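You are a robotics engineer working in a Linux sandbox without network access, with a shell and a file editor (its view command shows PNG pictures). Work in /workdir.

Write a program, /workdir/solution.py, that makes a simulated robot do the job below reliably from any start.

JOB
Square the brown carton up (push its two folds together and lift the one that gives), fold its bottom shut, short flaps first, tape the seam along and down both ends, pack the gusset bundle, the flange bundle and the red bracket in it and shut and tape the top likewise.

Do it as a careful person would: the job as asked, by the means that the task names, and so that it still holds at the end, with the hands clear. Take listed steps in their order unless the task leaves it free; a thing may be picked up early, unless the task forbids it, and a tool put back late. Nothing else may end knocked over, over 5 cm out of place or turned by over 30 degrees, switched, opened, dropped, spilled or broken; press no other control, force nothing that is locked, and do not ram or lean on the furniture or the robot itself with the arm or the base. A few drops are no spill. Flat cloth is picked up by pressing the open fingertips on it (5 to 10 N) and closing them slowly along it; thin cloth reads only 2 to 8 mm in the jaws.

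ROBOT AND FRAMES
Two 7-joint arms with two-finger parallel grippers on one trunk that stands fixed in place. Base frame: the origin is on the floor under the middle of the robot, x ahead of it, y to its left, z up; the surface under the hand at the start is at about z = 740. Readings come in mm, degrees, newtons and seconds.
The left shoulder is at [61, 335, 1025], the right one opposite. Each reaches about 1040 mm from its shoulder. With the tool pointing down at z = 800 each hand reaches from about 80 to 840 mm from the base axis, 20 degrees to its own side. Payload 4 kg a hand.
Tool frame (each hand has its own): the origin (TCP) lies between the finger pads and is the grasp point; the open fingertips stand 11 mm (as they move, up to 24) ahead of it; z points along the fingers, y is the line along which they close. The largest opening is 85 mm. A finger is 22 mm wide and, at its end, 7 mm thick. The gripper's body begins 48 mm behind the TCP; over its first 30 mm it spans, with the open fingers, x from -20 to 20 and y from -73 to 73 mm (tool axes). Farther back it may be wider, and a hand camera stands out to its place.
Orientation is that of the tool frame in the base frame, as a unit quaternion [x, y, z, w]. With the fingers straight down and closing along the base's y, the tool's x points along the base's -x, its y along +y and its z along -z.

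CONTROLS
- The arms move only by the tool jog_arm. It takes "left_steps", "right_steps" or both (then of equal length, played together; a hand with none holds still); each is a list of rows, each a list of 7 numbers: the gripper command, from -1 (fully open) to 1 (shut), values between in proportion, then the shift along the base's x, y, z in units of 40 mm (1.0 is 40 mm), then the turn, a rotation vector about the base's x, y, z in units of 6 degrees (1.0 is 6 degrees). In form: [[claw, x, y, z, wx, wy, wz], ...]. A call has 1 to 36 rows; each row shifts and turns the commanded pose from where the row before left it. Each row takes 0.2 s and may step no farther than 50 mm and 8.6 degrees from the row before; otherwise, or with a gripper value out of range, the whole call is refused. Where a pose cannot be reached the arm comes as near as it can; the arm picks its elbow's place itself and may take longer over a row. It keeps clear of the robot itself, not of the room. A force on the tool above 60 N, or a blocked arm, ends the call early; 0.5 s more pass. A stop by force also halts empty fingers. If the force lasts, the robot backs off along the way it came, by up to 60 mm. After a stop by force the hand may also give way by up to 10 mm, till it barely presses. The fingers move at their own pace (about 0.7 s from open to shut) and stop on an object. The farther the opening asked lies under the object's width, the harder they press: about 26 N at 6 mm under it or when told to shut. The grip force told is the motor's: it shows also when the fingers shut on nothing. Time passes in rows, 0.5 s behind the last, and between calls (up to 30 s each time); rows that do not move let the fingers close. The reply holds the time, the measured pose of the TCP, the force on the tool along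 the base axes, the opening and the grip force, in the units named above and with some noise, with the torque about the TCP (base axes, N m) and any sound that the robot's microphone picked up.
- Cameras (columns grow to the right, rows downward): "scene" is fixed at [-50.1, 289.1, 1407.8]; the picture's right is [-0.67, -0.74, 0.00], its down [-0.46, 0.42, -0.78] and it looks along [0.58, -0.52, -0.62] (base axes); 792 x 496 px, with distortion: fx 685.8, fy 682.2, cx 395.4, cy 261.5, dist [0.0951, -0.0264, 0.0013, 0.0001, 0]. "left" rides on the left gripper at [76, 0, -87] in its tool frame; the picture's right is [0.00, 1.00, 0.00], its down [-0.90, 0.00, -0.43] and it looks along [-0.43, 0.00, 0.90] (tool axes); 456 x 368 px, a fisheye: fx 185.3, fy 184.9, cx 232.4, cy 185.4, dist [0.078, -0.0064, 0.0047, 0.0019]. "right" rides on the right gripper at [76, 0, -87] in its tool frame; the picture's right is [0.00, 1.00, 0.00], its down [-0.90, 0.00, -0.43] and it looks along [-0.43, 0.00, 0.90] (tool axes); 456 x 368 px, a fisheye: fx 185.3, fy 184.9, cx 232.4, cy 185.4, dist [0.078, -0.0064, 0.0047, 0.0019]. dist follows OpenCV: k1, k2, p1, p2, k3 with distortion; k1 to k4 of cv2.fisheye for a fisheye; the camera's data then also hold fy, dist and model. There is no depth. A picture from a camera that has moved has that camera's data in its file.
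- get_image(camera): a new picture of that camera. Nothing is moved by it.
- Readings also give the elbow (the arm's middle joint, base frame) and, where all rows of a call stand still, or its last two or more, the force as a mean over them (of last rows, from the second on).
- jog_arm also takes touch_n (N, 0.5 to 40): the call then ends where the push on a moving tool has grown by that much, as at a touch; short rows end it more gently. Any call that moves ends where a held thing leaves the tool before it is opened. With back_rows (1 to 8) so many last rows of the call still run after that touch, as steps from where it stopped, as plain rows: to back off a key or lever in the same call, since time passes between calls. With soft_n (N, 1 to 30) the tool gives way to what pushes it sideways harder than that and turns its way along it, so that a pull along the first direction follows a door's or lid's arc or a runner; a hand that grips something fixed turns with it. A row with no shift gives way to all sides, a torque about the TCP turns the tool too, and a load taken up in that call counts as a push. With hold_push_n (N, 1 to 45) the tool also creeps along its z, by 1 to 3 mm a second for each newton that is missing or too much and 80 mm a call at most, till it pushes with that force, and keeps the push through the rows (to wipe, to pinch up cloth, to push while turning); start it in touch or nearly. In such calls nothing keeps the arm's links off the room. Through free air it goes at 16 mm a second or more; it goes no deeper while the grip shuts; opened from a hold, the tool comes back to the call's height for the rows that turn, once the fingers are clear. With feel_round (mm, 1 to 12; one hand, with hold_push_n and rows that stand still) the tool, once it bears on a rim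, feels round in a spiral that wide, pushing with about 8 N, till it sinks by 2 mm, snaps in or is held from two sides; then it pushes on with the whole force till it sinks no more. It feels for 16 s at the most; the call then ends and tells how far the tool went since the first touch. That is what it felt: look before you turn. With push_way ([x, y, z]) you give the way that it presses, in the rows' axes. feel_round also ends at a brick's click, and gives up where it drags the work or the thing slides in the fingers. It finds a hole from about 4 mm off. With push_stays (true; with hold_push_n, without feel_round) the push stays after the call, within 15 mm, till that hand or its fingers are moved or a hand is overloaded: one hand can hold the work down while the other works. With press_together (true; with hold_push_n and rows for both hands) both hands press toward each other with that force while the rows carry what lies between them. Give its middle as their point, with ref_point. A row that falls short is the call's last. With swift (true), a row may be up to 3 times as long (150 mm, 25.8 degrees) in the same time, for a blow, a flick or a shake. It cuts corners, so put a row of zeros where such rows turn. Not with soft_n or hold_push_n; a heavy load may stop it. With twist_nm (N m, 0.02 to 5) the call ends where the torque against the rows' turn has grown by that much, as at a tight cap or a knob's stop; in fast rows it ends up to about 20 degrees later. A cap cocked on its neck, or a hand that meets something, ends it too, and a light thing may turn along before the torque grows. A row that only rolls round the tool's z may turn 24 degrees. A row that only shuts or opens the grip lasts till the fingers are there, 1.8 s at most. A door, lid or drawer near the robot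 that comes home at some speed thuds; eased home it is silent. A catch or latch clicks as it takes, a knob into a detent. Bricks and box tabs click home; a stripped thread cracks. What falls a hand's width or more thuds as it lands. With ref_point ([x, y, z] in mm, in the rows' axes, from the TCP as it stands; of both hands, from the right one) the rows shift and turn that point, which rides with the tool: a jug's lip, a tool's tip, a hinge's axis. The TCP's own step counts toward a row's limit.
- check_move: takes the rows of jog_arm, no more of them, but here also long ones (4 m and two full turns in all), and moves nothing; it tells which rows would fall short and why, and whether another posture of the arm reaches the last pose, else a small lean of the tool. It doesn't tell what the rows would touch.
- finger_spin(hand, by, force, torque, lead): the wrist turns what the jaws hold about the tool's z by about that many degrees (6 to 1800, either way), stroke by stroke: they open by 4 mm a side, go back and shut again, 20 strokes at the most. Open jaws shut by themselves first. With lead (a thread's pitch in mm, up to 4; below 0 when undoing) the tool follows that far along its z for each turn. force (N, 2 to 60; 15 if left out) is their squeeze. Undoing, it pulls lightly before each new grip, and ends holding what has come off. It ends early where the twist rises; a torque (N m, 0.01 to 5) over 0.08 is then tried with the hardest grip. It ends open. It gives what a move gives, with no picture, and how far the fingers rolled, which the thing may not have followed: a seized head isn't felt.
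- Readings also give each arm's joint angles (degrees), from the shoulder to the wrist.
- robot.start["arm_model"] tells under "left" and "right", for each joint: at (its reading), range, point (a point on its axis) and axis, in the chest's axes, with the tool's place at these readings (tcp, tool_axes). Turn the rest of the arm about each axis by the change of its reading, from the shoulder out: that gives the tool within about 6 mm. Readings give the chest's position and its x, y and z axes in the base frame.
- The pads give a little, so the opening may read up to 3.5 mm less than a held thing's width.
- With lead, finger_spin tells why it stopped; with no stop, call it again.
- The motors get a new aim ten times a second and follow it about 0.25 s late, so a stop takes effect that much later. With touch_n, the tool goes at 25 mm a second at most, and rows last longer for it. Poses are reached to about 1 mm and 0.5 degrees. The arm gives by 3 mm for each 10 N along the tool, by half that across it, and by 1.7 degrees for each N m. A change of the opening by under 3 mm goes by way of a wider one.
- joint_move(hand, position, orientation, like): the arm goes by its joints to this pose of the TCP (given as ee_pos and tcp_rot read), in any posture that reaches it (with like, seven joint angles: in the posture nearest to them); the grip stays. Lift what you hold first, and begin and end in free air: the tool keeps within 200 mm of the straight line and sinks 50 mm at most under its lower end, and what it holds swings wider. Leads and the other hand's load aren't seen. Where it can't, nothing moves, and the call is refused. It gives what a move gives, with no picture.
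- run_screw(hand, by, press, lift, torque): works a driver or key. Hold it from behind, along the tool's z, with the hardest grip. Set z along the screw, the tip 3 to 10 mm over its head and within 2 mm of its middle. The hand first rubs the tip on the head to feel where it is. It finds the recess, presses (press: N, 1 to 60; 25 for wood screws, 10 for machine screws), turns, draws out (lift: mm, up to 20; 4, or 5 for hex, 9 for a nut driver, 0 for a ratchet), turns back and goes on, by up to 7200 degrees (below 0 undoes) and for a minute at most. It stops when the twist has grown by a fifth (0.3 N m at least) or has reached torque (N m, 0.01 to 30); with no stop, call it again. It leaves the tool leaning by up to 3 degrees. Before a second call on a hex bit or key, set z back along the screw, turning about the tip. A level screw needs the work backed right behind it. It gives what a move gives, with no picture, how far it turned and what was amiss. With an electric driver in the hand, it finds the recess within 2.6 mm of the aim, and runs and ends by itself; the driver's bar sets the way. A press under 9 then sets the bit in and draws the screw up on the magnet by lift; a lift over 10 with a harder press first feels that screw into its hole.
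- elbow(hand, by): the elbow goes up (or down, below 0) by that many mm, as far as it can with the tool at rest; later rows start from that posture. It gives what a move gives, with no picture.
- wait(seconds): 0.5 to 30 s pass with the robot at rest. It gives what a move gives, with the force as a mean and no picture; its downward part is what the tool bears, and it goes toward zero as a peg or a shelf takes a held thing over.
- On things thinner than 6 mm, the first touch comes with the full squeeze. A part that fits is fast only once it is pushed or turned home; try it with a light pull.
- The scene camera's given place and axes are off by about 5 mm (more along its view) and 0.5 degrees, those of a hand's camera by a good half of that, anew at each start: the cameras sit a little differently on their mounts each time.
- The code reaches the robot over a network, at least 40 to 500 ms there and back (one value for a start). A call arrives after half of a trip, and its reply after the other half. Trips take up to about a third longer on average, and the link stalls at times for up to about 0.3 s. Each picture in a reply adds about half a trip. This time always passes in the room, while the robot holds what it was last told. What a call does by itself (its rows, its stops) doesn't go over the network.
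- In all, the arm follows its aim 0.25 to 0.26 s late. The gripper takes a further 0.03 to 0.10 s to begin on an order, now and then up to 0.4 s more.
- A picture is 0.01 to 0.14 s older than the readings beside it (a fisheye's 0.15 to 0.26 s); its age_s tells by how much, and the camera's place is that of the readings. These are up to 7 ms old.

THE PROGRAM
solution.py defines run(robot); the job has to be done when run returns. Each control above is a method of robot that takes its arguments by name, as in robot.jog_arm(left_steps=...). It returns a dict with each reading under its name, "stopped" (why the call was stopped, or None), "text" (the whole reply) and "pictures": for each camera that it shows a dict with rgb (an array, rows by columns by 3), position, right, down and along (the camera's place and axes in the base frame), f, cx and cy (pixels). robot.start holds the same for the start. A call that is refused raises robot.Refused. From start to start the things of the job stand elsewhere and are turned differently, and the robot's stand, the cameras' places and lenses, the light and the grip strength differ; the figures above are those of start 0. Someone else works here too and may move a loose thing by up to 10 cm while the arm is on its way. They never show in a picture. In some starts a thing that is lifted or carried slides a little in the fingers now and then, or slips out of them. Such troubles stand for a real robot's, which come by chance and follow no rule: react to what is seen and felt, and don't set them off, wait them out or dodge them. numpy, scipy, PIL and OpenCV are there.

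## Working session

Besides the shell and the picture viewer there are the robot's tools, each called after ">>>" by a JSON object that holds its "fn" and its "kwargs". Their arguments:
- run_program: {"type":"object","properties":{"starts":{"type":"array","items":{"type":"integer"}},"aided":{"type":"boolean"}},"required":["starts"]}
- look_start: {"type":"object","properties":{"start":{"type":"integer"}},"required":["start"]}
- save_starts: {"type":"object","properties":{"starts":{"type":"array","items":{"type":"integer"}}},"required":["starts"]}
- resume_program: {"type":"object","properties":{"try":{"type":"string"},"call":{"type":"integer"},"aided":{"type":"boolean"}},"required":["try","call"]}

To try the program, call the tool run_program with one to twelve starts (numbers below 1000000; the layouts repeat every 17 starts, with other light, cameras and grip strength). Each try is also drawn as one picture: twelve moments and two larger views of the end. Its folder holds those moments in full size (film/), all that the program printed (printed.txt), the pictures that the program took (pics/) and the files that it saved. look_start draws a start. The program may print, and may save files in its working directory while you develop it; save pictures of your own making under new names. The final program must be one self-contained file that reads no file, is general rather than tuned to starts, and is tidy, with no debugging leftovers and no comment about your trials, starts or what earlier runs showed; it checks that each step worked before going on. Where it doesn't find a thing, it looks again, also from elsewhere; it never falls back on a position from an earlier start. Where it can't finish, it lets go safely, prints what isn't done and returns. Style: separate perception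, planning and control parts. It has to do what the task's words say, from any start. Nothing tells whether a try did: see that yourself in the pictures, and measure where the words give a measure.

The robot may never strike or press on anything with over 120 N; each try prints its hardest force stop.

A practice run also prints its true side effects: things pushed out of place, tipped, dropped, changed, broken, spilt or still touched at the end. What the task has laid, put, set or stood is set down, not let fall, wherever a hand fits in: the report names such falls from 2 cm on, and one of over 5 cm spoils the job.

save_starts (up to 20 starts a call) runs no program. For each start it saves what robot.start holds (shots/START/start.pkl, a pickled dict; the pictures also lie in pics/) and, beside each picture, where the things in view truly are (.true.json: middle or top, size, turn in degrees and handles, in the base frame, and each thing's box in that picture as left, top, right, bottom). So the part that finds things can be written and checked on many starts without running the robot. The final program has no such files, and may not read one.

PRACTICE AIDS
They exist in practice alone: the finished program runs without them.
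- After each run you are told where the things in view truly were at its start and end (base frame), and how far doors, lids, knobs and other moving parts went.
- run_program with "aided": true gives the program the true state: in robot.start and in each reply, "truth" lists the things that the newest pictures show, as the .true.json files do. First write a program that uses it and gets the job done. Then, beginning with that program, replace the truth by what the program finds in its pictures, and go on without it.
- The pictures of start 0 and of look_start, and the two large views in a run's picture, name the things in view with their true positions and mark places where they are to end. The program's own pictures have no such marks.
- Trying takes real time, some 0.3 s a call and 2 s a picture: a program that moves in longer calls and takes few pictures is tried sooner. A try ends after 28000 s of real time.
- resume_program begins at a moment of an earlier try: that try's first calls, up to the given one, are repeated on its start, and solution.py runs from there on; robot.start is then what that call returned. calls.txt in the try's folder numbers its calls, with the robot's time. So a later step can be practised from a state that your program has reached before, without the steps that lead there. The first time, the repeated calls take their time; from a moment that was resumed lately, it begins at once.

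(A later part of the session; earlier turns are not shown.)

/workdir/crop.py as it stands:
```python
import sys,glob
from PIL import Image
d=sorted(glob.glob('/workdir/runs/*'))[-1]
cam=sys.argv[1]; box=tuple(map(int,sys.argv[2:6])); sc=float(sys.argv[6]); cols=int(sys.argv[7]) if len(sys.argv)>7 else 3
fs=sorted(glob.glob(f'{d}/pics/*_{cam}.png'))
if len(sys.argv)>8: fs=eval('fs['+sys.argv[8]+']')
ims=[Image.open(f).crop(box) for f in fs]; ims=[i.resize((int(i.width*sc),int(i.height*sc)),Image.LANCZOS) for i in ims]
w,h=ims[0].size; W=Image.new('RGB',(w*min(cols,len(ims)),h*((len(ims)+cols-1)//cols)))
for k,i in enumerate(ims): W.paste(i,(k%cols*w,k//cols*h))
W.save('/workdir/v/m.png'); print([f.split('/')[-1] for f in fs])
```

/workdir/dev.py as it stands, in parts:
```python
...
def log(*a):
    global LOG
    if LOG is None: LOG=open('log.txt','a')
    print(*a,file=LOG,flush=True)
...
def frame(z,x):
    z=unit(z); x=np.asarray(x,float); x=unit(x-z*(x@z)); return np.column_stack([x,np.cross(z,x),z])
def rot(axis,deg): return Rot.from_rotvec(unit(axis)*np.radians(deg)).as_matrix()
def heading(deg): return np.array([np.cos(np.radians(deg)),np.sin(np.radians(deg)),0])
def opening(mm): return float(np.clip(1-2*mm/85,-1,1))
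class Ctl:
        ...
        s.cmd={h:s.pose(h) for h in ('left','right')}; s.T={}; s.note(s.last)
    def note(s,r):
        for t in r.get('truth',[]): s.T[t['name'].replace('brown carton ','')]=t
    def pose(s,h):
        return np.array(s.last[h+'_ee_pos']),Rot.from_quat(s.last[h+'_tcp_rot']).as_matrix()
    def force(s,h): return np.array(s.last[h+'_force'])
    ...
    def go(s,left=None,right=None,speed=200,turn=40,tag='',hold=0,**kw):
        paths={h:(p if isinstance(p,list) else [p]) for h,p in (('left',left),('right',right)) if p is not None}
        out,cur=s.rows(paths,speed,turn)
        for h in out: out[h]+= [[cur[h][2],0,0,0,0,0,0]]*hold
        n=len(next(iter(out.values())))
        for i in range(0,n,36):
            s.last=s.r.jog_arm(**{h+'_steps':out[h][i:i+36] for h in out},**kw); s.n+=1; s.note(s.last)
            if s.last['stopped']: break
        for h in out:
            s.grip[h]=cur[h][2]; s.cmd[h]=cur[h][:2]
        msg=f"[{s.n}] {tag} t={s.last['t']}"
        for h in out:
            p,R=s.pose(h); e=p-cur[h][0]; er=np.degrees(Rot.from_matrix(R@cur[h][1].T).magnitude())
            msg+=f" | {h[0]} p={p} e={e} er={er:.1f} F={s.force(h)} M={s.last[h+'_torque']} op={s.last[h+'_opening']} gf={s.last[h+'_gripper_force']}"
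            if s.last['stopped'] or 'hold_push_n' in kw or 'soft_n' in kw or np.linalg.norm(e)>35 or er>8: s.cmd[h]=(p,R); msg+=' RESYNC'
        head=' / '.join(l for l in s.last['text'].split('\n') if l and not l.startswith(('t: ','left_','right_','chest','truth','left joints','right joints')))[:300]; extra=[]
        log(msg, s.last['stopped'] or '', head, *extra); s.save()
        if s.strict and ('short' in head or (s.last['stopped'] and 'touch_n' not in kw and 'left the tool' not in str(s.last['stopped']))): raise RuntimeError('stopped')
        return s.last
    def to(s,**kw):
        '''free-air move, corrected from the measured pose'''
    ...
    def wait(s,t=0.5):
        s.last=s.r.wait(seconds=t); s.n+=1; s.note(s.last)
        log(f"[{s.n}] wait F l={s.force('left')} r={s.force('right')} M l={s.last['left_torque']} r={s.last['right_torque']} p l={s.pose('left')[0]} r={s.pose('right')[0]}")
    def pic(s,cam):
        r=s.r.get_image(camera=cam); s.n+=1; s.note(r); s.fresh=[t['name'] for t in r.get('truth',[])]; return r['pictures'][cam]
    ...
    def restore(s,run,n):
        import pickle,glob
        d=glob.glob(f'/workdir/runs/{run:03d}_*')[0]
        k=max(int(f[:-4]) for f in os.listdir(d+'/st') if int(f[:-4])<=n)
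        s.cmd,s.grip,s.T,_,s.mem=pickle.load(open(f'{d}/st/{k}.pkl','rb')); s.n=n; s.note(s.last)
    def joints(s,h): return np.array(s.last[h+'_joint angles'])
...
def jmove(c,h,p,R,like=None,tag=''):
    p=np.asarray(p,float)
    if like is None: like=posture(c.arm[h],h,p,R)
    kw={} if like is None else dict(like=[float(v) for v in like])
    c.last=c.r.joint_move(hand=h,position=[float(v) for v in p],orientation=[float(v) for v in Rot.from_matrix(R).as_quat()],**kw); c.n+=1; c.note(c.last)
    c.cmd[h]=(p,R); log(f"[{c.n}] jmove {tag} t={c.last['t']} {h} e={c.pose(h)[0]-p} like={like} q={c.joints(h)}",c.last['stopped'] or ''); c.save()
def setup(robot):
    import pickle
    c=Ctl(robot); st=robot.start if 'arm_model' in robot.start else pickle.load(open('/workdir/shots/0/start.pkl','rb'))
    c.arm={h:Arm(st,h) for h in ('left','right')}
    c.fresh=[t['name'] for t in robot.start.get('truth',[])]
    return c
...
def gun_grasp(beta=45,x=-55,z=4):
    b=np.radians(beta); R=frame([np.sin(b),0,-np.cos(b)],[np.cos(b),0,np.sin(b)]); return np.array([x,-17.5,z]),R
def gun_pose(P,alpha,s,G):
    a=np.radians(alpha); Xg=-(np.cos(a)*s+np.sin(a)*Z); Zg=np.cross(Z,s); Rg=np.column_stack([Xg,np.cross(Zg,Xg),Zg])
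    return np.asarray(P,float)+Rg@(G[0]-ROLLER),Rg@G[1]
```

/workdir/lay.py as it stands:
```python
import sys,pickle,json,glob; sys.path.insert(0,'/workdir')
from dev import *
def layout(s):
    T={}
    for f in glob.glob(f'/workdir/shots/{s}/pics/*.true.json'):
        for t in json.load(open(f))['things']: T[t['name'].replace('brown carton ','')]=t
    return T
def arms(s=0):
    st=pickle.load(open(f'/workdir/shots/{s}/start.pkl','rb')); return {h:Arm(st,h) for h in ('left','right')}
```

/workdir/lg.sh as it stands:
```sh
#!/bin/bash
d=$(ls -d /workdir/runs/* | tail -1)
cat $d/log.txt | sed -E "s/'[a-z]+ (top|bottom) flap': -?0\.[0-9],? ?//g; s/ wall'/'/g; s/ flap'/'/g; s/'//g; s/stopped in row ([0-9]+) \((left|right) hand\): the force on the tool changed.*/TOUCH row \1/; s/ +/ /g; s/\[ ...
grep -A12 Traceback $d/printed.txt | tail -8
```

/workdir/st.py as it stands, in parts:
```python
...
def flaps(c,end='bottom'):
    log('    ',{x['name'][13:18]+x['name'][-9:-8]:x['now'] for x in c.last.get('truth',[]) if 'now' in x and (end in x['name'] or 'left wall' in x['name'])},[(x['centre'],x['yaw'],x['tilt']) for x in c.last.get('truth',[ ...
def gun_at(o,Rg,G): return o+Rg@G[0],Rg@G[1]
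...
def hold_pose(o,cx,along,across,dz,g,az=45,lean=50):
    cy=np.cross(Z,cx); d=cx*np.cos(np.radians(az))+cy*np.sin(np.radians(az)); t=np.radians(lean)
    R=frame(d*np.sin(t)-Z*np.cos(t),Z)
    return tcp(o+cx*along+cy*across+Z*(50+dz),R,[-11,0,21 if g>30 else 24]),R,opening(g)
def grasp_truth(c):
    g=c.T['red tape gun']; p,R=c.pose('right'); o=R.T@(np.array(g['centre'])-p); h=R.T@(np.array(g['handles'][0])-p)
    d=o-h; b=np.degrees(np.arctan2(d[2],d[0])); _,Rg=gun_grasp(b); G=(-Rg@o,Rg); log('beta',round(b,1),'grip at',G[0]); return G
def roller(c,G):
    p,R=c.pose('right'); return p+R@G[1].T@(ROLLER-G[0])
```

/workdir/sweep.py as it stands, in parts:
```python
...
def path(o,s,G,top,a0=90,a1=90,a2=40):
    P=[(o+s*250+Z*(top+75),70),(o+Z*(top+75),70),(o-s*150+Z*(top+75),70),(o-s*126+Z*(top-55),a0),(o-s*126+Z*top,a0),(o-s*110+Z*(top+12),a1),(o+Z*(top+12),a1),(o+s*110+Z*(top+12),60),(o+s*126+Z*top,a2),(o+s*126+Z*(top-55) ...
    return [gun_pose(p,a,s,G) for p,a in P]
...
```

View /workdir/v/m.png

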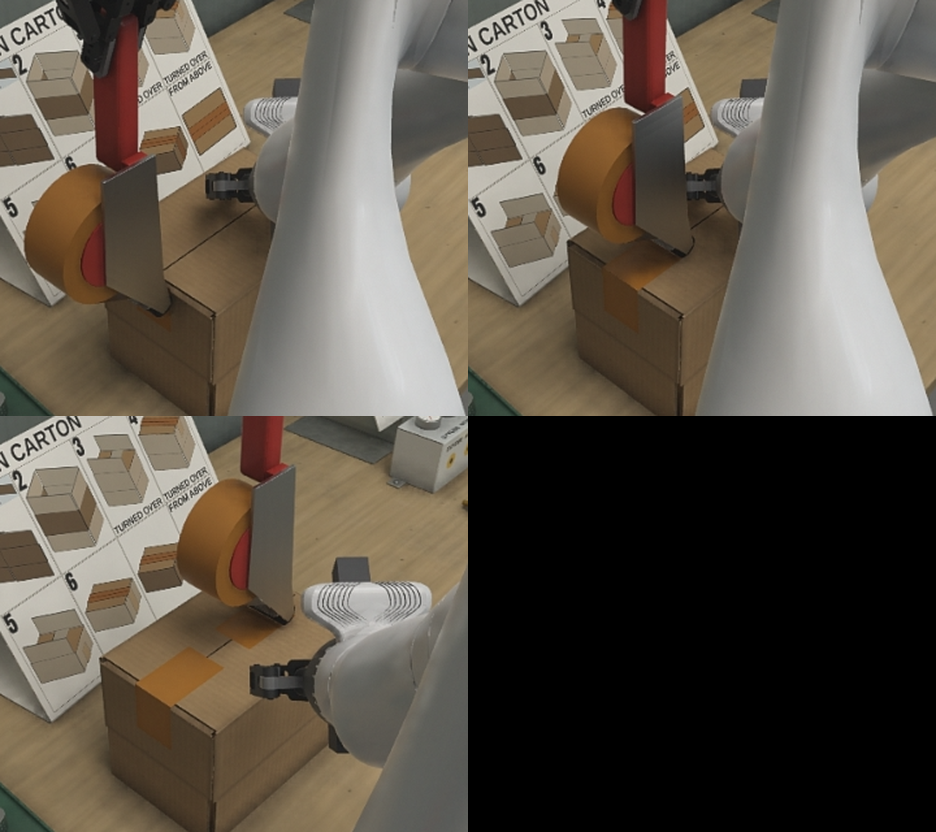

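```bash
cd /workdir && cat > solution.py <<'E'
import sys; sys.path.insert(0,'/workdir')
from st import *
def run(robot):
    c=setup(robot); c.restore(29,136); c.pic('right')
    o,cx=np.array([456.5,-143.5,864.]),heading(-91.5); cy=np.cross(Z,cx)
    grasp_truth(c); G=gun_grasp(107.8); G=(np.array([-132,-19.3,.4]),G[1])
    c.wait(); c.pic('scene')
    def gun(a,z,al=90,**kw):
        c.go(right=gun_pose(o+cx*a+Z*z,al,cx,G),**dict(dict(speed=30,turn=15,hold=3,tag=f'{a} {z} {al}'),**kw)); log('   roller',roller(c,G)-o); grasp_truth(c)
    for a in (-38,-30,-20,-10,0,15): gun(a,56); c.pic('scene')
E
```

```text
(no output)
```

>>> {"fn": "resume_program", "kwargs": {"try": "029_start10", "call": 136, "aided": true}}

```text
start 10: the program ran to its end; ended at 306 s after 15 calls; force stops 0; side effects: pc gun is still touched; picture: runs/030_start10/film.png
truly, at the start (base frame, mm): brown carton middle [458.0, -94.0, 742.0], turned -76.0 degrees; gusset bundle middle [661.0, 126.0, 754.0], turned 86.0 degrees; brown carton inside top [417.0, -104.0, 818.0], turned -76.0 degrees; flange bundle middle [567.0, 133.0, 757.0], turned 86.0 degrees; red bracket middle [472.0, 140.0, 763.0], turned 86.0 degrees; brown carton back wall middle [494.0, -240.0, 751.0], turned to 178.0 degrees (shut 90.0, open 0.0); brown carton back bottom flap middle [410.0, -260.0, 751.0], turned to 0.0 degrees (shut 90.0, open 0.0); green goods tray middle [567.0, 133.0, 745.0], turned 86.0 degrees; brown carton back top flap middle [577.0, -219.0, 751.0], turned to 0.0 degrees (shut 90.0, open 0.0); brown carton front bottom flap middle [374.0, -115.0, 742.0], turned to 0.0 degrees (shut 90.0, open 0.0); carton leaflet middle [754.0, -243.0, 873.0], turned -85.0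 degrees; brown carton left wall middle [449.0, -60.0, 748.0], turned to 2.0 degrees (shut 90.0, open 0.0); brown carton front top flap middle [542.0, -74.0, 742.0], turned to 0.0 degrees (shut 90.0, open 0.0); brown carton left bottom flap middle [369.0, -80.0, 748.0], turned to 0.0 degrees (shut 90.0, open 0.0); red tape gun middle [450.0, -487.0, 769.0], turned 13.0 degrees; brown carton left top flap middle [530.0, -40.0, 748.0], turned to 0.0 degrees (shut 90.0, open 0.0)
truly, at the end (base frame, mm): brown carton middle [379.0, -141.0, 864.0], turned -92.0 degrees; gusset bundle middle [661.0, 126.0, 754.0], turned 86.0 degrees; brown carton inside top [455.0, -143.0, 906.0], turned -92.0 degrees; flange bundle middle [567.0, 133.0, 757.0], turned 86.0 degrees; red bracket middle [472.0, 140.0, 763.0], turned 86.0 degrees; brown carton front bottom flap middle [417.0, -142.0, 912.0], turned to 90.6 degrees (shut 90.0, open 0.0); brown carton left bottom flap middle [457.0, -69.0, 904.0], turned to 95.7 degrees (shut 90.0, open 0.0); red tape gun middle [457.0, -109.0, 1067.0], turned 90.0 degrees; brown carton right bottom flap middle [453.0, -217.0, 904.0], turned to 95.9 degrees (shut 90.0, open 0.0); brown carton back bottom flap middle [494.0, -144.0, 912.0], turned to 90.6 degrees (shut 90.0, open 0.0); brown carton left wall middle [458.0, -31.0, 864.0], turned to 89.9 degrees (shut 90.0, open 0.0); brown carton front top flap middle [380.0, -141.0, 778.0], turned to 1.6 degrees (shut 90.0, open 0.0); brown carton right wall middle [452.0, -255.0, 864.0], turned to 89.9 degrees (shut 90.0, open 0.0); brown carton back wall middle [532.0, -145.0, 864.0], turned to 90.1 degrees (shut 90.0, open 0.0); brown carton left top flap middle [458.0, -31.0, 782.0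], turned to -0.0 degrees (shut 90.0, open 0.0); green goods tray middle [567.0, 133.0, 745.0], turned 86.0 degrees
truly, parts that move: brown carton back wall turns from 90 (shut) to 0 (open) degrees: 178 at the start, 89.8 to 178 on the way, 90.1 at the end; brown carton back bottom flap turns from 90 (shut) to 0 (open) degrees: 0 at the start, 0 to 90.7 on the way, 90.6 at the end; brown carton back top flap turns from 90 (shut) to 0 (open) degrees: 0 at the start, 0 to 0 on the way, 0 at the end; brown carton front bottom flap turns from 90 (shut) to 0 (open) degrees: 0 at the start, 0 to 90.7 on the way, 90.6 at the end; brown carton left wall turns from 90 (shut) to 0 (open) degrees: 2 at the start, 2 to 90.2 on the way, 89.9 at the end; brown carton front top flap turns from 90 (shut) to 0 (open) degrees: 0 at the start, 0 to 1.8 on the way, 1.6 at the end; brown carton left bottom flap turns from 90 (shut) to 0 (open) degrees: 0 at the start, 0 to 96.2 on the way, 95.7 at the end; brown carton left top flap turns from 90 (shut) to 0 (open) degrees: 0 at the start, 0 to 0 on the way, -0 at the end
```

```bash
cd /workdir && ./lg.sh 200 | tail -50 | sed -E 's/t=[0-9.]+ \| //; s/p=\[[^]]*\] //'; python3 crop.py scene 300 120 480 320 1.9 4
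```

```text
beta 108.5 grip at [-131.8 -18.6 -0.6]
[138] wait F l=[0.2 -0.7 -0.8] r=[0. -0.2 -2.8] M l=[0.01, -0.04, 0.01] r=[-0.11, 0.03, 0.01] p l=[320.4 -112.9 965.7] r=[458.6 -67.8 1198.9]
[140] -38 56 90 r e=[-1.1 -1. 5.9] er=0.5 F=[0.1 0.2 -3.1] M=[-0.15, -0.04, 0.01] op=22.5 gf=32.9 
 roller [2.2 37.6 61.8]
beta 108.6 grip at [-132.4 -18. -0.6]
[142] -30 56 90 r e=[0.7 -0.3 5.9] er=0.5 F=[-0.1 0.2 -3.5] M=[-0.11, 0.0, 0.04] op=22.5 gf=32.5 
 roller [3.3 30.9 61.8]
beta 107.9 grip at [-132.5 -18. 0.4]
[144] -20 56 90 r e=[-0.1 -0.1 5.7] er=0.6 F=[-0.2 -0.2 -4. ] M=[-0.06, 0.01, -0.01] op=22.5 gf=32.7 
 roller [2.8 21.1 61.6]
beta 108.0 grip at [-132.3 -18.8 0.3]
[146] -10 56 90 r e=[-0.1 -0.6 5.9] er=0.6 F=[0. -0.1 -3. ] M=[-0.08, -0.02, -0.02] op=22.5 gf=32.7 
 roller [2.6 10.6 61.8]
beta 108.0 grip at [-132.5 -18.3 0.1]
[148] 0 56 90 r e=[-0.1 -0.3 5.9] er=0.4 F=[0.1 -0.3 -3.2] M=[-0.09, 0.08, 0.0] op=22.5 gf=32.8 
 roller [1.7 0.3 61.8]
beta 107.9 grip at [-132.4 -18.3 0.8]
[150] 15 56 90 r e=[-0.7 -0.8 5.7] er=0.5 F=[-0.6 0.2 -2.6] M=[-0.11, 0.04, 0.02] op=22.5 gf=33.0 
 roller [0.7 -14.6 61.6]
beta 107.9 grip at [-132.3 -18.5 0.8]
['171_scene.png', '173_scene.png', '175_scene.png', '177_scene.png', '179_scene.png', '181_scene.png', '183_scene.png']
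```

View /workdir/v/m.png

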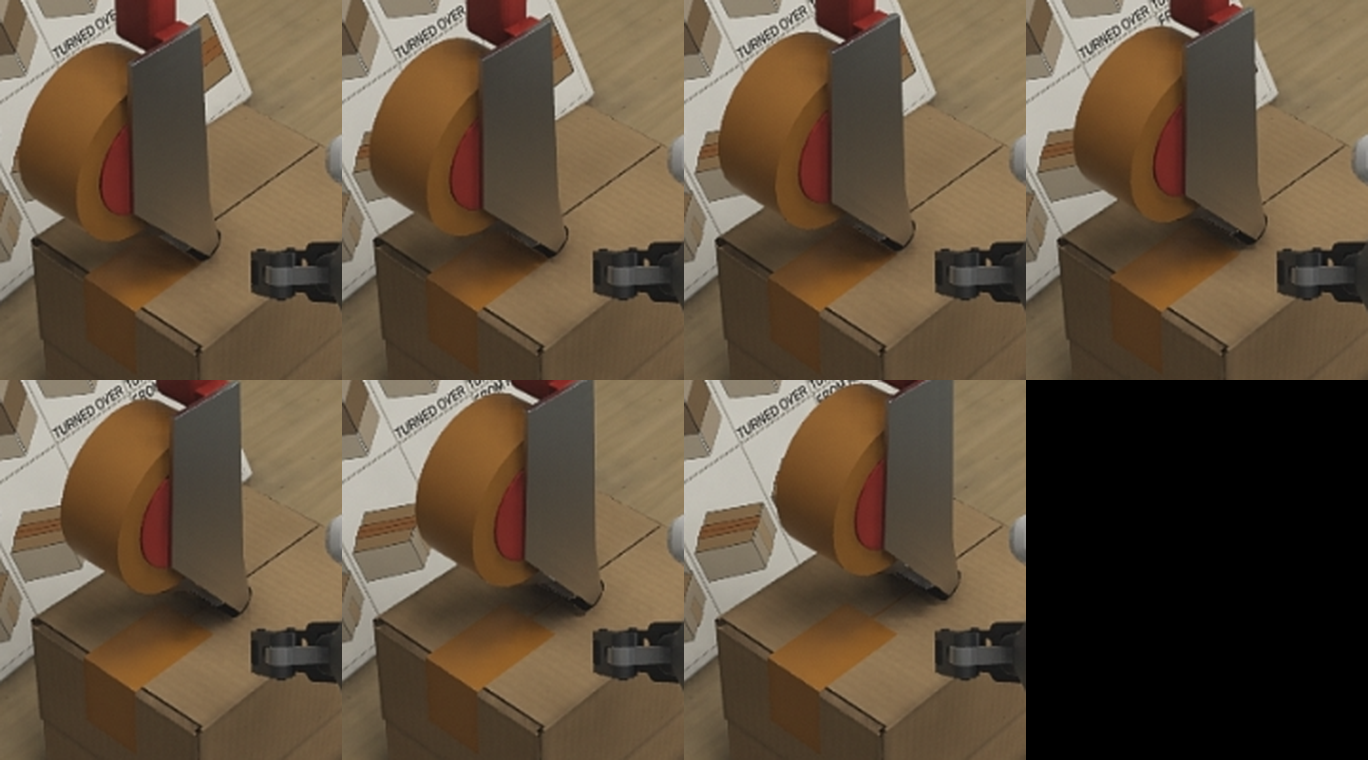

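```bash
cd /workdir && python3 - <<'E'
s=open('dev.py').read()
s=s.replace("""    def note(s,r):
""","""    def note(s,r):
        if 'heard' in r.get('text',''): log('      SOUND',[l for l in r['text'].split('\\n') if 'heard' in l],{k:v for k,v in r.items() if 'heard' in k or 'sound' in k})
""").replace("'left joints','right joints')","'left joints','right joints','heard')")
open('dev.py','w').write(s)
E
cat > solution.py <<'E'
import sys; sys.path.insert(0,'/workdir')
from st import *
def run(robot):
    c=setup(robot); c.restore(29,134); c.pic('right')
    o,cx=np.array([456.5,-143.5,864.]),heading(-91.5); cy=np.cross(Z,cx)
    G=gun_grasp(107.8); G=(np.array([-132,-19.3,.4]),G[1])
    for k in range(3): c.wait(3)
    def gun(a,z,al=90,**kw):
        c.go(right=gun_pose(o+cx*a+Z*z,al,cx,G),**dict(dict(speed=30,turn=15,hold=3,tag=f'{a} {z} {al}'),**kw)); log('   roller',roller(c,G)-o)
    gun(-35,56); c.wait(2); gun(-35,59); c.wait(3); gun(-35,61); c.wait(3); gun(-35,63); c.wait(3); c.pic('scene'); gun(-25,63); c.wait(2); c.pic('scene')
E
```

```text
(no output)
```

>>> {"fn": "resume_program", "kwargs": {"try": "029_start10", "call": 134, "aided": true}}

```text
start 10: the program ran to its end; ended at 324 s after 16 calls; force stops 0; side effects: pc carton back bottom is still touched; pc carton front bottom is still touched; pc gun is still touched; picture: runs/031_start10/film.png
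truly, at the start (base frame, mm): brown carton middle [458.0, -94.0, 742.0], turned -76.0 degrees; gusset bundle middle [661.0, 126.0, 754.0], turned 86.0 degrees; brown carton inside top [417.0, -104.0, 818.0], turned -76.0 degrees; flange bundle middle [567.0, 133.0, 757.0], turned 86.0 degrees; red bracket middle [472.0, 140.0, 763.0], turned 86.0 degrees; brown carton back wall middle [494.0, -240.0, 751.0], turned to 178.0 degrees (shut 90.0, open 0.0); brown carton back bottom flap middle [410.0, -260.0, 751.0], turned to 0.0 degrees (shut 90.0, open 0.0); green goods tray middle [567.0, 133.0, 745.0], turned 86.0 degrees; brown carton back top flap middle [577.0, -219.0, 751.0], turned to 0.0 degrees (shut 90.0, open 0.0); brown carton front bottom flap middle [374.0, -115.0, 742.0], turned to 0.0 degrees (shut 90.0, open 0.0); carton leaflet middle [754.0, -243.0, 873.0], turned -85.0 degrees; brown carton left wall middle [449.0, -60.0, 748.0], turned to 2.0 degrees (shut 90.0, open 0.0); brown carton front top flap middle [542.0, -74.0, 742.0], turned to 0.0 degrees (shut 90.0, open 0.0); brown carton left bottom flap middle [369.0, -80.0, 748.0], turned to 0.0 degrees (shut 90.0, open 0.0); red tape gun middle [450.0, -487.0, 769.0], turned 13.0 degrees; brown carton left top flap middle [530.0, -40.0, 748.0], turned to 0.0 degrees (shut 90.0, open 0.0)
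truly, at the end (base frame, mm): brown carton middle [380.0, -141.0, 864.0], turned -92.0 degrees; gusset bundle middle [661.0, 126.0, 754.0], turned 86.0 degrees; brown carton inside top [456.0, -143.0, 906.0], turned -92.0 degrees; flange bundle middle [567.0, 133.0, 757.0], turned 86.0 degrees; red bracket middle [472.0, 140.0, 763.0], turned 86.0 degrees; brown carton right bottom flap middle [455.0, -217.0, 903.0], turned to 97.8 degrees (shut 90.0, open 0.0); brown carton front bottom flap middle [418.0, -142.0, 912.0], turned to 90.8 degrees (shut 90.0, open 0.0); brown carton back bottom flap middle [495.0, -145.0, 912.0], turned to 90.8 degrees (shut 90.0, open 0.0); brown carton right wall middle [454.0, -255.0, 864.0], turned to 89.8 degrees (shut 90.0, open 0.0); brown carton back wall middle [533.0, -146.0, 864.0], turned to 90.2 degrees (shut 90.0, open 0.0); brown carton left bottom flap middle [458.0, -69.0, 903.0], turned to 97.8 degrees (shut 90.0, open 0.0); red tape gun middle [458.0, -69.0, 1068.0], turned 102.0 degrees; brown carton front top flap middle [380.0, -141.0, 778.0], turned to 0.8 degrees (shut 90.0, open 0.0); brown carton left wall middle [460.0, -32.0, 864.0], turned to 89.8 degrees (shut 90.0, open 0.0); brown carton left top flap middle [460.0, -32.0, 782.0], turned to -0.0 degrees (shut 90.0, open 0.0); carton leaflet middle [754.0, -243.0, 873.0], turned -85.0 degrees
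truly, parts that move: brown carton back wall turns from 90 (shut) to 0 (open) degrees: 178 at the start, 89.8 to 178 on the way, 90.2 at the end; brown carton back bottom flap turns from 90 (shut) to 0 (open) degrees: 0 at the start, 0 to 90.8 on the way, 90.8 at the end; brown carton back top flap turns from 90 (shut) to 0 (open) degrees: 0 at the start, 0 to 0 on the way, 0 at the end; brown carton front bottom flap turns from 90 (shut) to 0 (open) degrees: 0 at the start, 0 to 90.8 on the way, 90.8 at the end; brown carton left wall turns from 90 (shut) to 0 (open) degrees: 2 at the start, 2 to 90.2 on the way, 89.8 at the end; brown carton front top flap turns from 90 (shut) to 0 (open) degrees: 0 at the start, 0 to 1.8 on the way, 0.8 at the end; brown carton left bottom flap turns from 90 (shut) to 0 (open) degrees: 0 at the start, 0 to 97.8 on the way, 97.8 at the end; brown carton left top flap turns from 90 (shut) to 0 (open) degrees: 0 at the start, 0 to 0 on the way, -0 at the end
```

```bash
cd /workdir && ./lg.sh 200 | tail -50 | sed -E 's/t=[0-9.]+ \| //; s/p=\[[^]]*\] //; s/ M l=.*//'; grep -E "^\[13[5-7]\]" runs/029_start10/log.txt
```

```text
[136] wait F l=[-0.3 2. 18.6] r=[0.1 1.6 8.9]
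[137] wait F l=[-0.2 1. 18.4] r=[0.3 1. 8.1]
[138] wait F l=[-0.1 1.4 18.9] r=[0.4 1.7 8.7]
 SOUND [heard: rip] {heard: rip}
[139] -35 56 90 r e=[-0.6 -0.1 5.2] er=0.6 F=[0.9 1.5 7.3] M=[-0.07, -0.08, -0.01] op=22.2 gf=32.7 
 roller [3.2 35.5 61.1]
[140] wait F l=[-0.3 1.6 17.6] r=[-0.4 1. 7.9]
[141] -35 59 90 r e=[-0.8 -0.4 2.1] er=0.5 F=[-0.2 1.2 1.8] M=[-0.16, -0.14, 0.04] op=22.2 gf=32.9 
 roller [1.9 33. 61.3]
[142] wait F l=[-1.2 1.4 19.1] r=[0.3 1. 2.8]
[143] -35 61 90 r e=[-0.9 -0.3 0.1] er=0.4 F=[0.4 0.1 -2.7] M=[-0.15, -0.01, -0.01] op=22.2 gf=33.3 
 roller [0.6 33.1 61.3]
[144] wait F l=[-0.7 1.7 17.8] r=[0. -0.1 -2.2]
[145] -35 63 90 r e=[-0.3 0.6 -0.5] er=0.3 F=[-0.5 0.1 -4.1] M=[-0.11, 0.0, 0.01] op=22.2 gf=33.3 
 roller [1.2 36.8 62.4]
[146] wait F l=[-1.5 1.1 18. ] r=[0.6 -1.1 -3.9]
[148] -25 63 90 r e=[-0.8 0. -0.4] er=0.3 F=[-0.5 -0.3 -3.9] M=[-0.07, -0.02, 0.02] op=22.2 gf=32.5 
 roller [0.5 26.2 62.5]
[149] wait F l=[-0.3 1. 18.6] r=[-0.7 -0.1 -3.5]
[135]  t=290.7 | l p=[ 447.4 -204.4  932.6] e=[ -1.1   2.5 -33.3] er=0.6 F=[-1.1 -0.2  1.6] M=[0.07, 0.03, -0.01] op=84.7 gf=0.3 RESYNC stopped in row 4 (left hand): the held thing left the tool; the commanded pose is now the measured one stopped in row 4 (left hand): the held thing left the tool; the commanded pose is now the measured one
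[136]  t=294.1 | l p=[ 320.5 -113.   965.7] e=[-0.4  0.6 -0.2] er=0.2 F=[-0.3  0.9 -0.3] M=[0.02, 0.01, 0.0] op=84.7 gf=0.0  
[137] 60 56 90 t=298.9 | r p=[ 453.6 -172.4 1199. ] e=[-2.5 -0.1  5.5] er=0.5 F=[-0.1  1.2  2. ] M=[-0.08, -0.03, 0.0] op=22.2 gf=32.7  heard: snap, rip, rip
```

```bash
cd /workdir && python3 crop.py scene 300 140 460 320 3.5 4; grep -c SOUND runs/031_start10/log.txt; grep -o "heard.*" runs/031_start10/log.txt
```

```text
['166_scene.png', '180_scene.png', '183_scene.png']
1
heard: rip'] {'heard': 'rip'}
```

View /workdir/v/m.png

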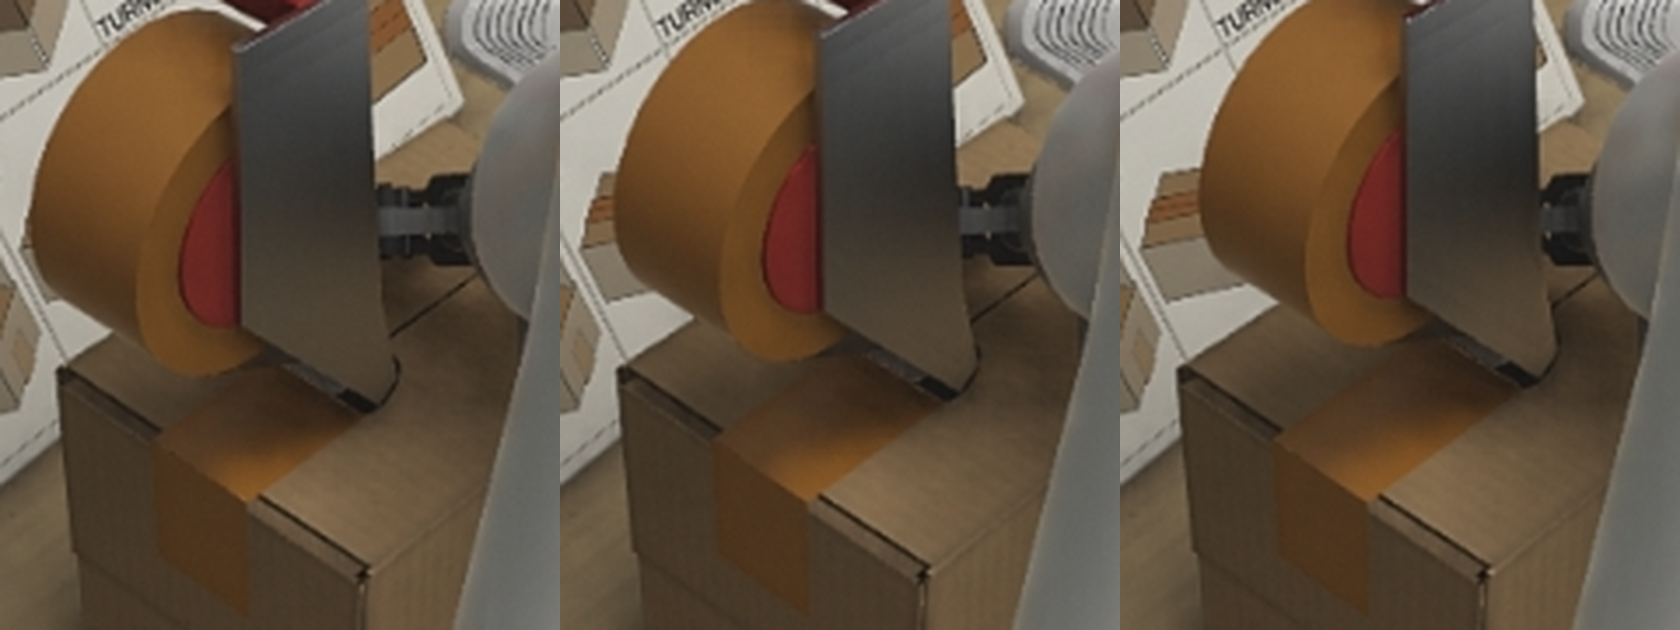

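```bash
cd /workdir && cat > solution.py <<'E'
import sys; sys.path.insert(0,'/workdir')
from st import *
def run(robot):
    c=setup(robot); c.restore(29,135); c.pic('right')
    o,cx=np.array([456.5,-143.5,864.]),heading(-91.5); cy=np.cross(Z,cx)
    G=gun_grasp(107.8); G=(np.array([-132,-19.3,.4]),G[1])
    for k in range(4): c.wait(1.5); flaps(c)
    p,R,g=hold_pose(o,cx,70,0,30,85)
    for q in (p,p-cy*40,p-cy*110,p-cy*130-cx*90): c.go(left=(q,R,g),speed=100,hold=3); log(c.force('right'))
    for k in range(2): c.wait(1.5)
    def gun(a,z,al=90,**kw):
        c.go(right=gun_pose(o+cx*a+Z*z,al,cx,G),**dict(dict(speed=30,turn=15,hold=3,tag=f'{a} {z} {al}'),**kw)); log('   roller',roller(c,G)-o)
    for a in (-38,-30,-20,-10,10): gun(a,56); c.wait(1)
    c.pic('scene')
E
```

```text
(no output)
```

>>> {"fn": "resume_program", "kwargs": {"try": "029_start10", "call": 135, "aided": true}}

```text
start 10: the program ran to its end; ended at 328 s after 22 calls; force stops 0; side effects: pc gun is still touched; picture: runs/032_start10/film.png
truly, at the start (base frame, mm): brown carton middle [458.0, -94.0, 742.0], turned -76.0 degrees; gusset bundle middle [661.0, 126.0, 754.0], turned 86.0 degrees; brown carton inside top [417.0, -104.0, 818.0], turned -76.0 degrees; flange bundle middle [567.0, 133.0, 757.0], turned 86.0 degrees; red bracket middle [472.0, 140.0, 763.0], turned 86.0 degrees; brown carton back wall middle [494.0, -240.0, 751.0], turned to 178.0 degrees (shut 90.0, open 0.0); brown carton back bottom flap middle [410.0, -260.0, 751.0], turned to 0.0 degrees (shut 90.0, open 0.0); green goods tray middle [567.0, 133.0, 745.0], turned 86.0 degrees; brown carton back top flap middle [577.0, -219.0, 751.0], turned to 0.0 degrees (shut 90.0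, open 0.0); brown carton front bottom flap middle [374.0, -115.0, 742.0], turned to 0.0 degrees (shut 90.0, open 0.0); carton leaflet middle [754.0, -243.0, 873.0], turned -85.0 degrees; brown carton left wall middle [449.0, -60.0, 748.0], turned to 2.0 degrees (shut 90.0, open 0.0); brown carton front top flap middle [542.0, -74.0, 742.0], turned to 0.0 degrees (shut 90.0, open 0.0); brown carton left bottom flap middle [369.0, -80.0, 748.0], turned to 0.0 degrees (shut 90.0, open 0.0); red tape gun middle [450.0, -487.0, 769.0], turned 13.0 degrees; brown carton left top flap middle [530.0, -40.0, 748.0], turned to 0.0 degrees (shut 90.0, open 0.0)
truly, at the end (base frame, mm): brown carton middle [379.0, -141.0, 864.0], turned -92.0 degrees; gusset bundle middle [661.0, 126.0, 754.0], turned 86.0 degrees; brown carton inside top [455.0, -143.0, 906.0], turned -92.0 degrees; flange bundle middle [567.0, 133.0, 757.0], turned 86.0 degrees; red bracket middle [472.0, 140.0, 763.0], turned 86.0 degrees; brown carton front bottom flap middle [417.0, -142.0, 912.0], turned to 90.5 degrees (shut 90.0, open 0.0); brown carton left bottom flap middle [457.0, -69.0, 904.0], turned to 95.7 degrees (shut 90.0, open 0.0); red tape gun middle [458.0, -103.0, 1067.0], turned 79.0 degrees; brown carton right bottom flap middle [453.0, -217.0, 904.0], turned to 95.9 degrees (shut 90.0, open 0.0); brown carton back bottom flap middle [494.0, -144.0, 912.0], turned to 90.5 degrees (shut 90.0, open 0.0); brown carton left wall middle [458.0, -31.0, 864.0], turned to 89.9 degrees (shut 90.0, open 0.0); brown carton front top flap middle [380.0, -141.0, 778.0], turned to 1.6 degrees (shut 90.0, open 0.0); brown carton right wall middle [452.0, -255.0, 864.0], turned to 89.9 degrees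 (shut 90.0, open 0.0); brown carton back wall middle [532.0, -145.0, 864.0], turned to 90.1 degrees (shut 90.0, open 0.0); brown carton left top flap middle [458.0, -31.0, 782.0], turned to -0.0 degrees (shut 90.0, open 0.0); green goods tray middle [567.0, 133.0, 745.0], turned 86.0 degrees
truly, parts that move: brown carton back wall turns from 90 (shut) to 0 (open) degrees: 178 at the start, 90.1 to 178 on the way, 90.1 at the end; brown carton back bottom flap turns from 90 (shut) to 0 (open) degrees: 0 at the start, 0 to 90.7 on the way, 90.5 at the end; brown carton back top flap turns from 90 (shut) to 0 (open) degrees: 0 at the start, 0 to 0 on the way, 0 at the end; brown carton front bottom flap turns from 90 (shut) to 0 (open) degrees: 0 at the start, 0 to 90.7 on the way, 90.5 at the end; brown carton left wall turns from 90 (shut) to 0 (open) degrees: 2 at the start, 2 to 89.9 on the way, 89.9 at the end; brown carton front top flap turns from 90 (shut) to 0 (open) degrees: 0 at the start, 0 to 1.7 on the way, 1.6 at the end; brown carton left bottom flap turns from 90 (shut) to 0 (open) degrees: 0 at the start, 0 to 96.2 on the way, 95.7 at the end; brown carton left top flap turns from 90 (shut) to 0 (open) degrees: 0 at the start, 0 to 0 on the way, -0 at the end
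```

```bash
cd /workdir && ./lg.sh 200 | tail -50 | sed -E 's/t=[0-9.]+ \| //; s/p=\[[^]]*\] //; s/ M l=.*//' | cut -c1-110;  python3 crop.py scene 300 140 480 320 2.5 4
```

```text
[137] wait F l=[0.2 -0.7 -0.8] r=[0.2 0.8 -2.8]
 {rightt: 96.2, frontt: 90.7, back t: 90.7, left t: 96.1, left l: 89.9} [([379.0, -141.0, 864.0], -92.0, 90)]
[138] wait F l=[-0.5 -0.7 0.6] r=[-0.4 -0.1 -2.1]
 {rightt: 96.0, frontt: 90.7, back t: 90.7, left t: 96.0, left l: 89.9} [([379.0, -141.0, 864.0], -92.0, 90)]
[139] wait F l=[0.4 -0.6 0.2] r=[0. 0.2 -2.7]
 {rightt: 95.9, frontt: 90.7, back t: 90.7, left t: 95.8, left l: 89.9} [([379.0, -141.0, 864.0], -92.0, 90)]
[140] wait F l=[0.3 -0.5 -0.5] r=[-0.5 -0.6 -2.5]
 {rightt: 95.9, frontt: 90.6, back t: 90.7, left t: 95.8, left l: 89.9} [([379.0, -141.0, 864.0], -92.0, 90)]
[141] l e=[0.9 -1.4 -0.6] er=0.2 F=[0.3 -0.4 0. ] M=[0.01, 0.0, -0.02] op=84.8 gf=0.1 
[-0.6 0.1 -3.1]
[142] l e=[-0.9 -0.8 -0.9] er=0.2 F=[-0.2 -0.5 -0.1] M=[0.03, 0.01, -0.01] op=84.8 gf=0.0 
[-0.3 -0.8 -2.6]
[143] l e=[-0.2 0.2 -1.6] er=0.2 F=[0.5 0.5 0.9] M=[0.0, 0.02, 0.01] op=84.8 gf=0.0 
[-0.4 0.5 -2.9]
[144] l e=[-0.6 0.6 -0.8] er=0.3 F=[-0.2 1.1 0.4] M=[0.0, -0.02, -0.01] op=84.8 gf=0.0 
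[0.5 0.4 -2.7]
[145] wait F l=[-0.7 -0.3 -0.1] r=[-0.8 0.1 -2.9]
[146] wait F l=[-0.6 -0.5 0.1] r=[0.9 0.6 -2. ]
[147] -38 56 90 r e=[-0.2 -1.3 5.8] er=0.4 F=[0.2 -0.3 -3.3] M=[-0.08, 0.02, 0.04] op=22.2 gf=32.4 
 roller [2.6 37.3 61.7]
[148] wait F l=[-0.8 -0.1 0.9] r=[-0.5 0. -2.8]
[149] -30 56 90 r e=[-0.2 -0.3 5.9] er=0.5 F=[0.3 -0.1 -3.4] M=[-0.1, -0.01, 0.01] op=22.2 gf=32.9 
 roller [2.3 29.9 61.9]
[150] wait F l=[0.4 0.2 0. ] r=[0.5 -0.6 -3.2]
[151] -20 56 90 r e=[-0.4 -0.3 5.7] er=0.6 F=[0.4 0.2 -0.3] M=[-0.09, -0.04, 0.0] op=22.2 gf=32.8 
 roller [2.5 20.9 61.6]
[152] wait F l=[-0.1 0. 0.9] r=[0.1 -0.8 -0.7]
 SOUND [heard: rip] {heard: rip}
[153] -10 56 90 r e=[-0.1 -0.2 5.5] er=0.4 F=[-0.4 0.2 2.7] M=[-0.08, 0.03, 0.04] op=22.2 gf=33.2 
 roller [2. 10.4 61.4]
[154] wait F l=[-0.8 -0.6 0.3] r=[0.7 1. 2.6]
 SOUND [heard: rip] {heard: rip}
[155] 10 56 90 r e=[-0.4 0.6 5.6] er=0.5 F=[-0.2 1.3 2.3] M=[-0.06, -0.06, 0.01] op=22.2 gf=32.6 
 roller [1.7 -8.8 61.5]
[156] wait F l=[0.1 0. -0.5] r=[0.8 0.5 2.2]
['192_scene.png']
```

View /workdir/v/m.png

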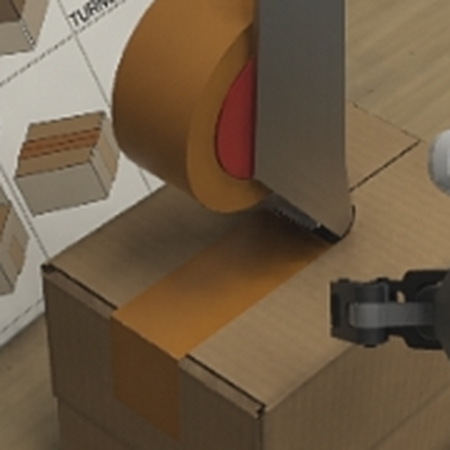

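```bash
cd /workdir && for d in runs/00[3-9]* runs/01[0-4]*; do [ -f $d/log.txt ] && echo $d $(grep -oE "op=[0-9.]+ gf=[0-9.]+" $d/log.txt | awk -F'[= ]' '$4>15{k=($2<5?"shut":"held"); s[k]+=$4; n[k]++} END{for(k in s) print k, s[k]/n[k]}'); done; grep -h "" runs/01[2-4]*/log.txt | grep -E "op=2[1-9]" | sed -E 's/t=[0-9.]+ \| //; s/p=\[[^]]*\] //' | awk '{print}' | cut -c1-130 | awk 'NR%3==0' | head -24; python3 - <<'E'
from lay import *
for s in range(17):
    T=layout(s); t=T['green goods tray']; ex=heading(t['yaw']); ey=np.cross(Z,ex); o=np.array(t['centre'])
    C=np.array([o+a*70*ex+b*150*ey for a in(-1,1) for b in(-1,1)])
    l=T['carton leaflet']; ex=heading(l['yaw']); ey=np.cross(Z,ex); o=np.array(l['centre']); L=np.array([o+a*210*ex-96*ey for a in(-1,1)])
    g=T.get('red tape gun'); c=T['brown carton']
    print(s,'carton',c['centre'][:2],c['yaw'],'tray x',C[:,0].min().round(),C[:,0].max().round(),'ymin',C[C[:,1].argmin(),:2].round(),'leaf',L[:,:2].round().ravel(),'gun',g and (g['centre'][:2],g['yaw']))
E
```

```text
runs/003_start14 shut 17.0857
runs/004_start14
runs/005_start9
runs/006_start9
runs/007_start9
runs/008_start2 held 23.525
runs/009_start2 held 23.8227
runs/010_start2 held 23.8905
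runs/011_start2 held 23.8312
runs/012_start2 held 23.9042
runs/013_start2
runs/014_start2 held 23.812
[19] touch 50 r e=[ 26.3 -37.3  89.6] er=2.0 F=[ 0.1  0.2 -4.2] M=[-0.02, 0.25, -0.03] op=22.1 gf=23.6 RESYNC  
[23] roll 2 r e=[24.5 -0.8 11.7] er=2.3 F=[ 0.4 -0.8 -3.8] M=[-0.02, 0.29, 0.0] op=22.1 gf=24.0  
[28]  r e=[ 27.3 -35.8  21. ] er=7.2 F=[-0.1  0.5 -4.6] M=[-0.06, 0.26, 0.01] op=22.1 gf=24.6 RESYNC  
[31] press 10 r e=[ 0.7 -0.3 10.3] er=7.4 F=[ 0.3 -0.1 -4.5] M=[-0.01, 0.28, 0.01] op=22.1 gf=24.1  
[35] roll 3 r e=[35.1 -1.  13.7] er=7.9 F=[-0.6  0.  -4.8] M=[-0.02, 0.28, 0.01] op=22.1 gf=24.2 RESYNC  
[40]  r e=[ 36.4 -34.9  69.1] er=14.5 F=[-0.1  0.6 -3.9] M=[-0.04, 0.27, -0.02] op=22.1 gf=24.0 RESYNC  
[44] roll 1 r e=[15.7 -0.7 10.1] er=14.6 F=[-0.2  0.2 -4.2] M=[-0.03, 0.28, 0.01] op=22.1 gf=23.6 RESYNC  
[48] lift r e=[ 69.9  -0.9 -22.5] er=14.2 F=[ 0.1 -0.1 -3.5] M=[-0.04, 0.3, 0.01] op=22.1 gf=23.9 RESYNC  
[19]  r e=[ 0.3  0.8 -0.6] er=0.3 F=[ 0.1  0.2 -4.2] M=[0.27, -0.01, -0.02] op=22.1 gf=23.8  
[23] roll 1 r e=[ 0.9 -1.5  3.8] er=2.7 F=[ 0.  -1.8  7.5] M=[-1.25, -0.07, -0.03] op=22.1 gf=24.1  
[27] lift r e=[ 0.4  0.2 -1.4] er=0.4 F=[ 0.2  0.5 -4.6] M=[0.29, 0.01, -0.01] op=22.0 gf=23.3  
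[31] touch 45 r e=[-1.1  1.  26.5] er=0.4 F=[-0.8 -0.6 -3.6] M=[0.21, 0.02, 0.01] op=22.0 gf=23.9 RESYNC stopped in row 2 (right h
[35] roll 2 r e=[ 0.7 -2.9  3.6] er=2.6 F=[ 0.2 -1.2  6. ] M=[-1.15, -0.01, 0.0] op=22.0 gf=23.8  
[40]  r e=[ 2.2  0.2 -1.1] er=0.3 F=[ 0.1  0.3 -4.4] M=[0.35, 0.01, 0.02] op=21.8 gf=23.7  
[43] press 10 r e=[-0.1  0.3  3.9] er=2.1 F=[-0.2  0.7  6.3] M=[-0.95, 0.04, 0.0] op=21.8 gf=24.3  
[47] roll 3 r e=[ 0.2 -1.5  3.7] er=2.6 F=[-0.6 -1.   4.8] M=[-1.17, 0.02, -0.01] op=21.8 gf=23.5  
0 carton [462.0, -197.0] -69.0 tray x 431.0 745.0 ymin [728. -12.] leaf [ 685.  -71.  714. -490.] gun NoneTraceback (most recent call last):
  File "<stdin>", line 5, in <module>
KeyError: 'carton leaflet'
```

```bash
cd /workdir && cat > solution.py <<'E'
import sys; sys.path.insert(0,'/workdir')
from st import *
def run(robot):
    c=setup(robot); c.strict=False
    R=frame(-Z,X); jmove(c,'right',np.array([420,-540,1000.]),R); c.pic('right'); log(c.T['red tape gun'])
    g=c.T['red tape gun']; o=np.array(g['centre'],float); Rg=rot(Z,g['yaw']); x=-113
    p,R=gun_at(o,Rg,gun_grasp(10,x,1))
    c.to(right=(p+Z*60,R,opening(50))); c.go(right=(p,R),speed=60,hold=2)
    c.go(right=(p,R,opening(21)),hold=4,tag='grip')
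    tip=np.array([152,-50,-29.]); T=o+Rg@tip
    for k in range(1,9):
        Ra=Rg@rot(Y,k*10)
        c.go(right=gun_at(T-Ra@tip,Ra,gun_grasp(10+100*k/8,x+max(0,k-4)*1.5,1)),speed=80,turn=25,hold=2,tag='pivot'); grasp_truth(c)
    p,R=c.cmd['right']
    for d in (6,12): c.go(right=(p+Ra[:,0]*d,R),speed=20,hold=3,tag='butt'); grasp_truth(c)
    c.go(right=(None,None,1),hold=4,tag='tight'); c.pic('right')
    c.go(right=(c.cmd['right'][0]+Z*70,),speed=100); G=grasp_truth(c)
    P=np.array([470,-400,800.]); c.to(right=gun_pose(P,25,-Y,G),speed=120,turn=25); log(c.joints('right'))
    for z in (755,745,735,725,715,705,695,770):
        P[2]=z; c.go(right=gun_pose(P,25,-Y,G),speed=30,hold=4,tag=str(z))
        if z==695: c.pic('right')
    grasp_truth(c)
E
```

```text
(no output)
```

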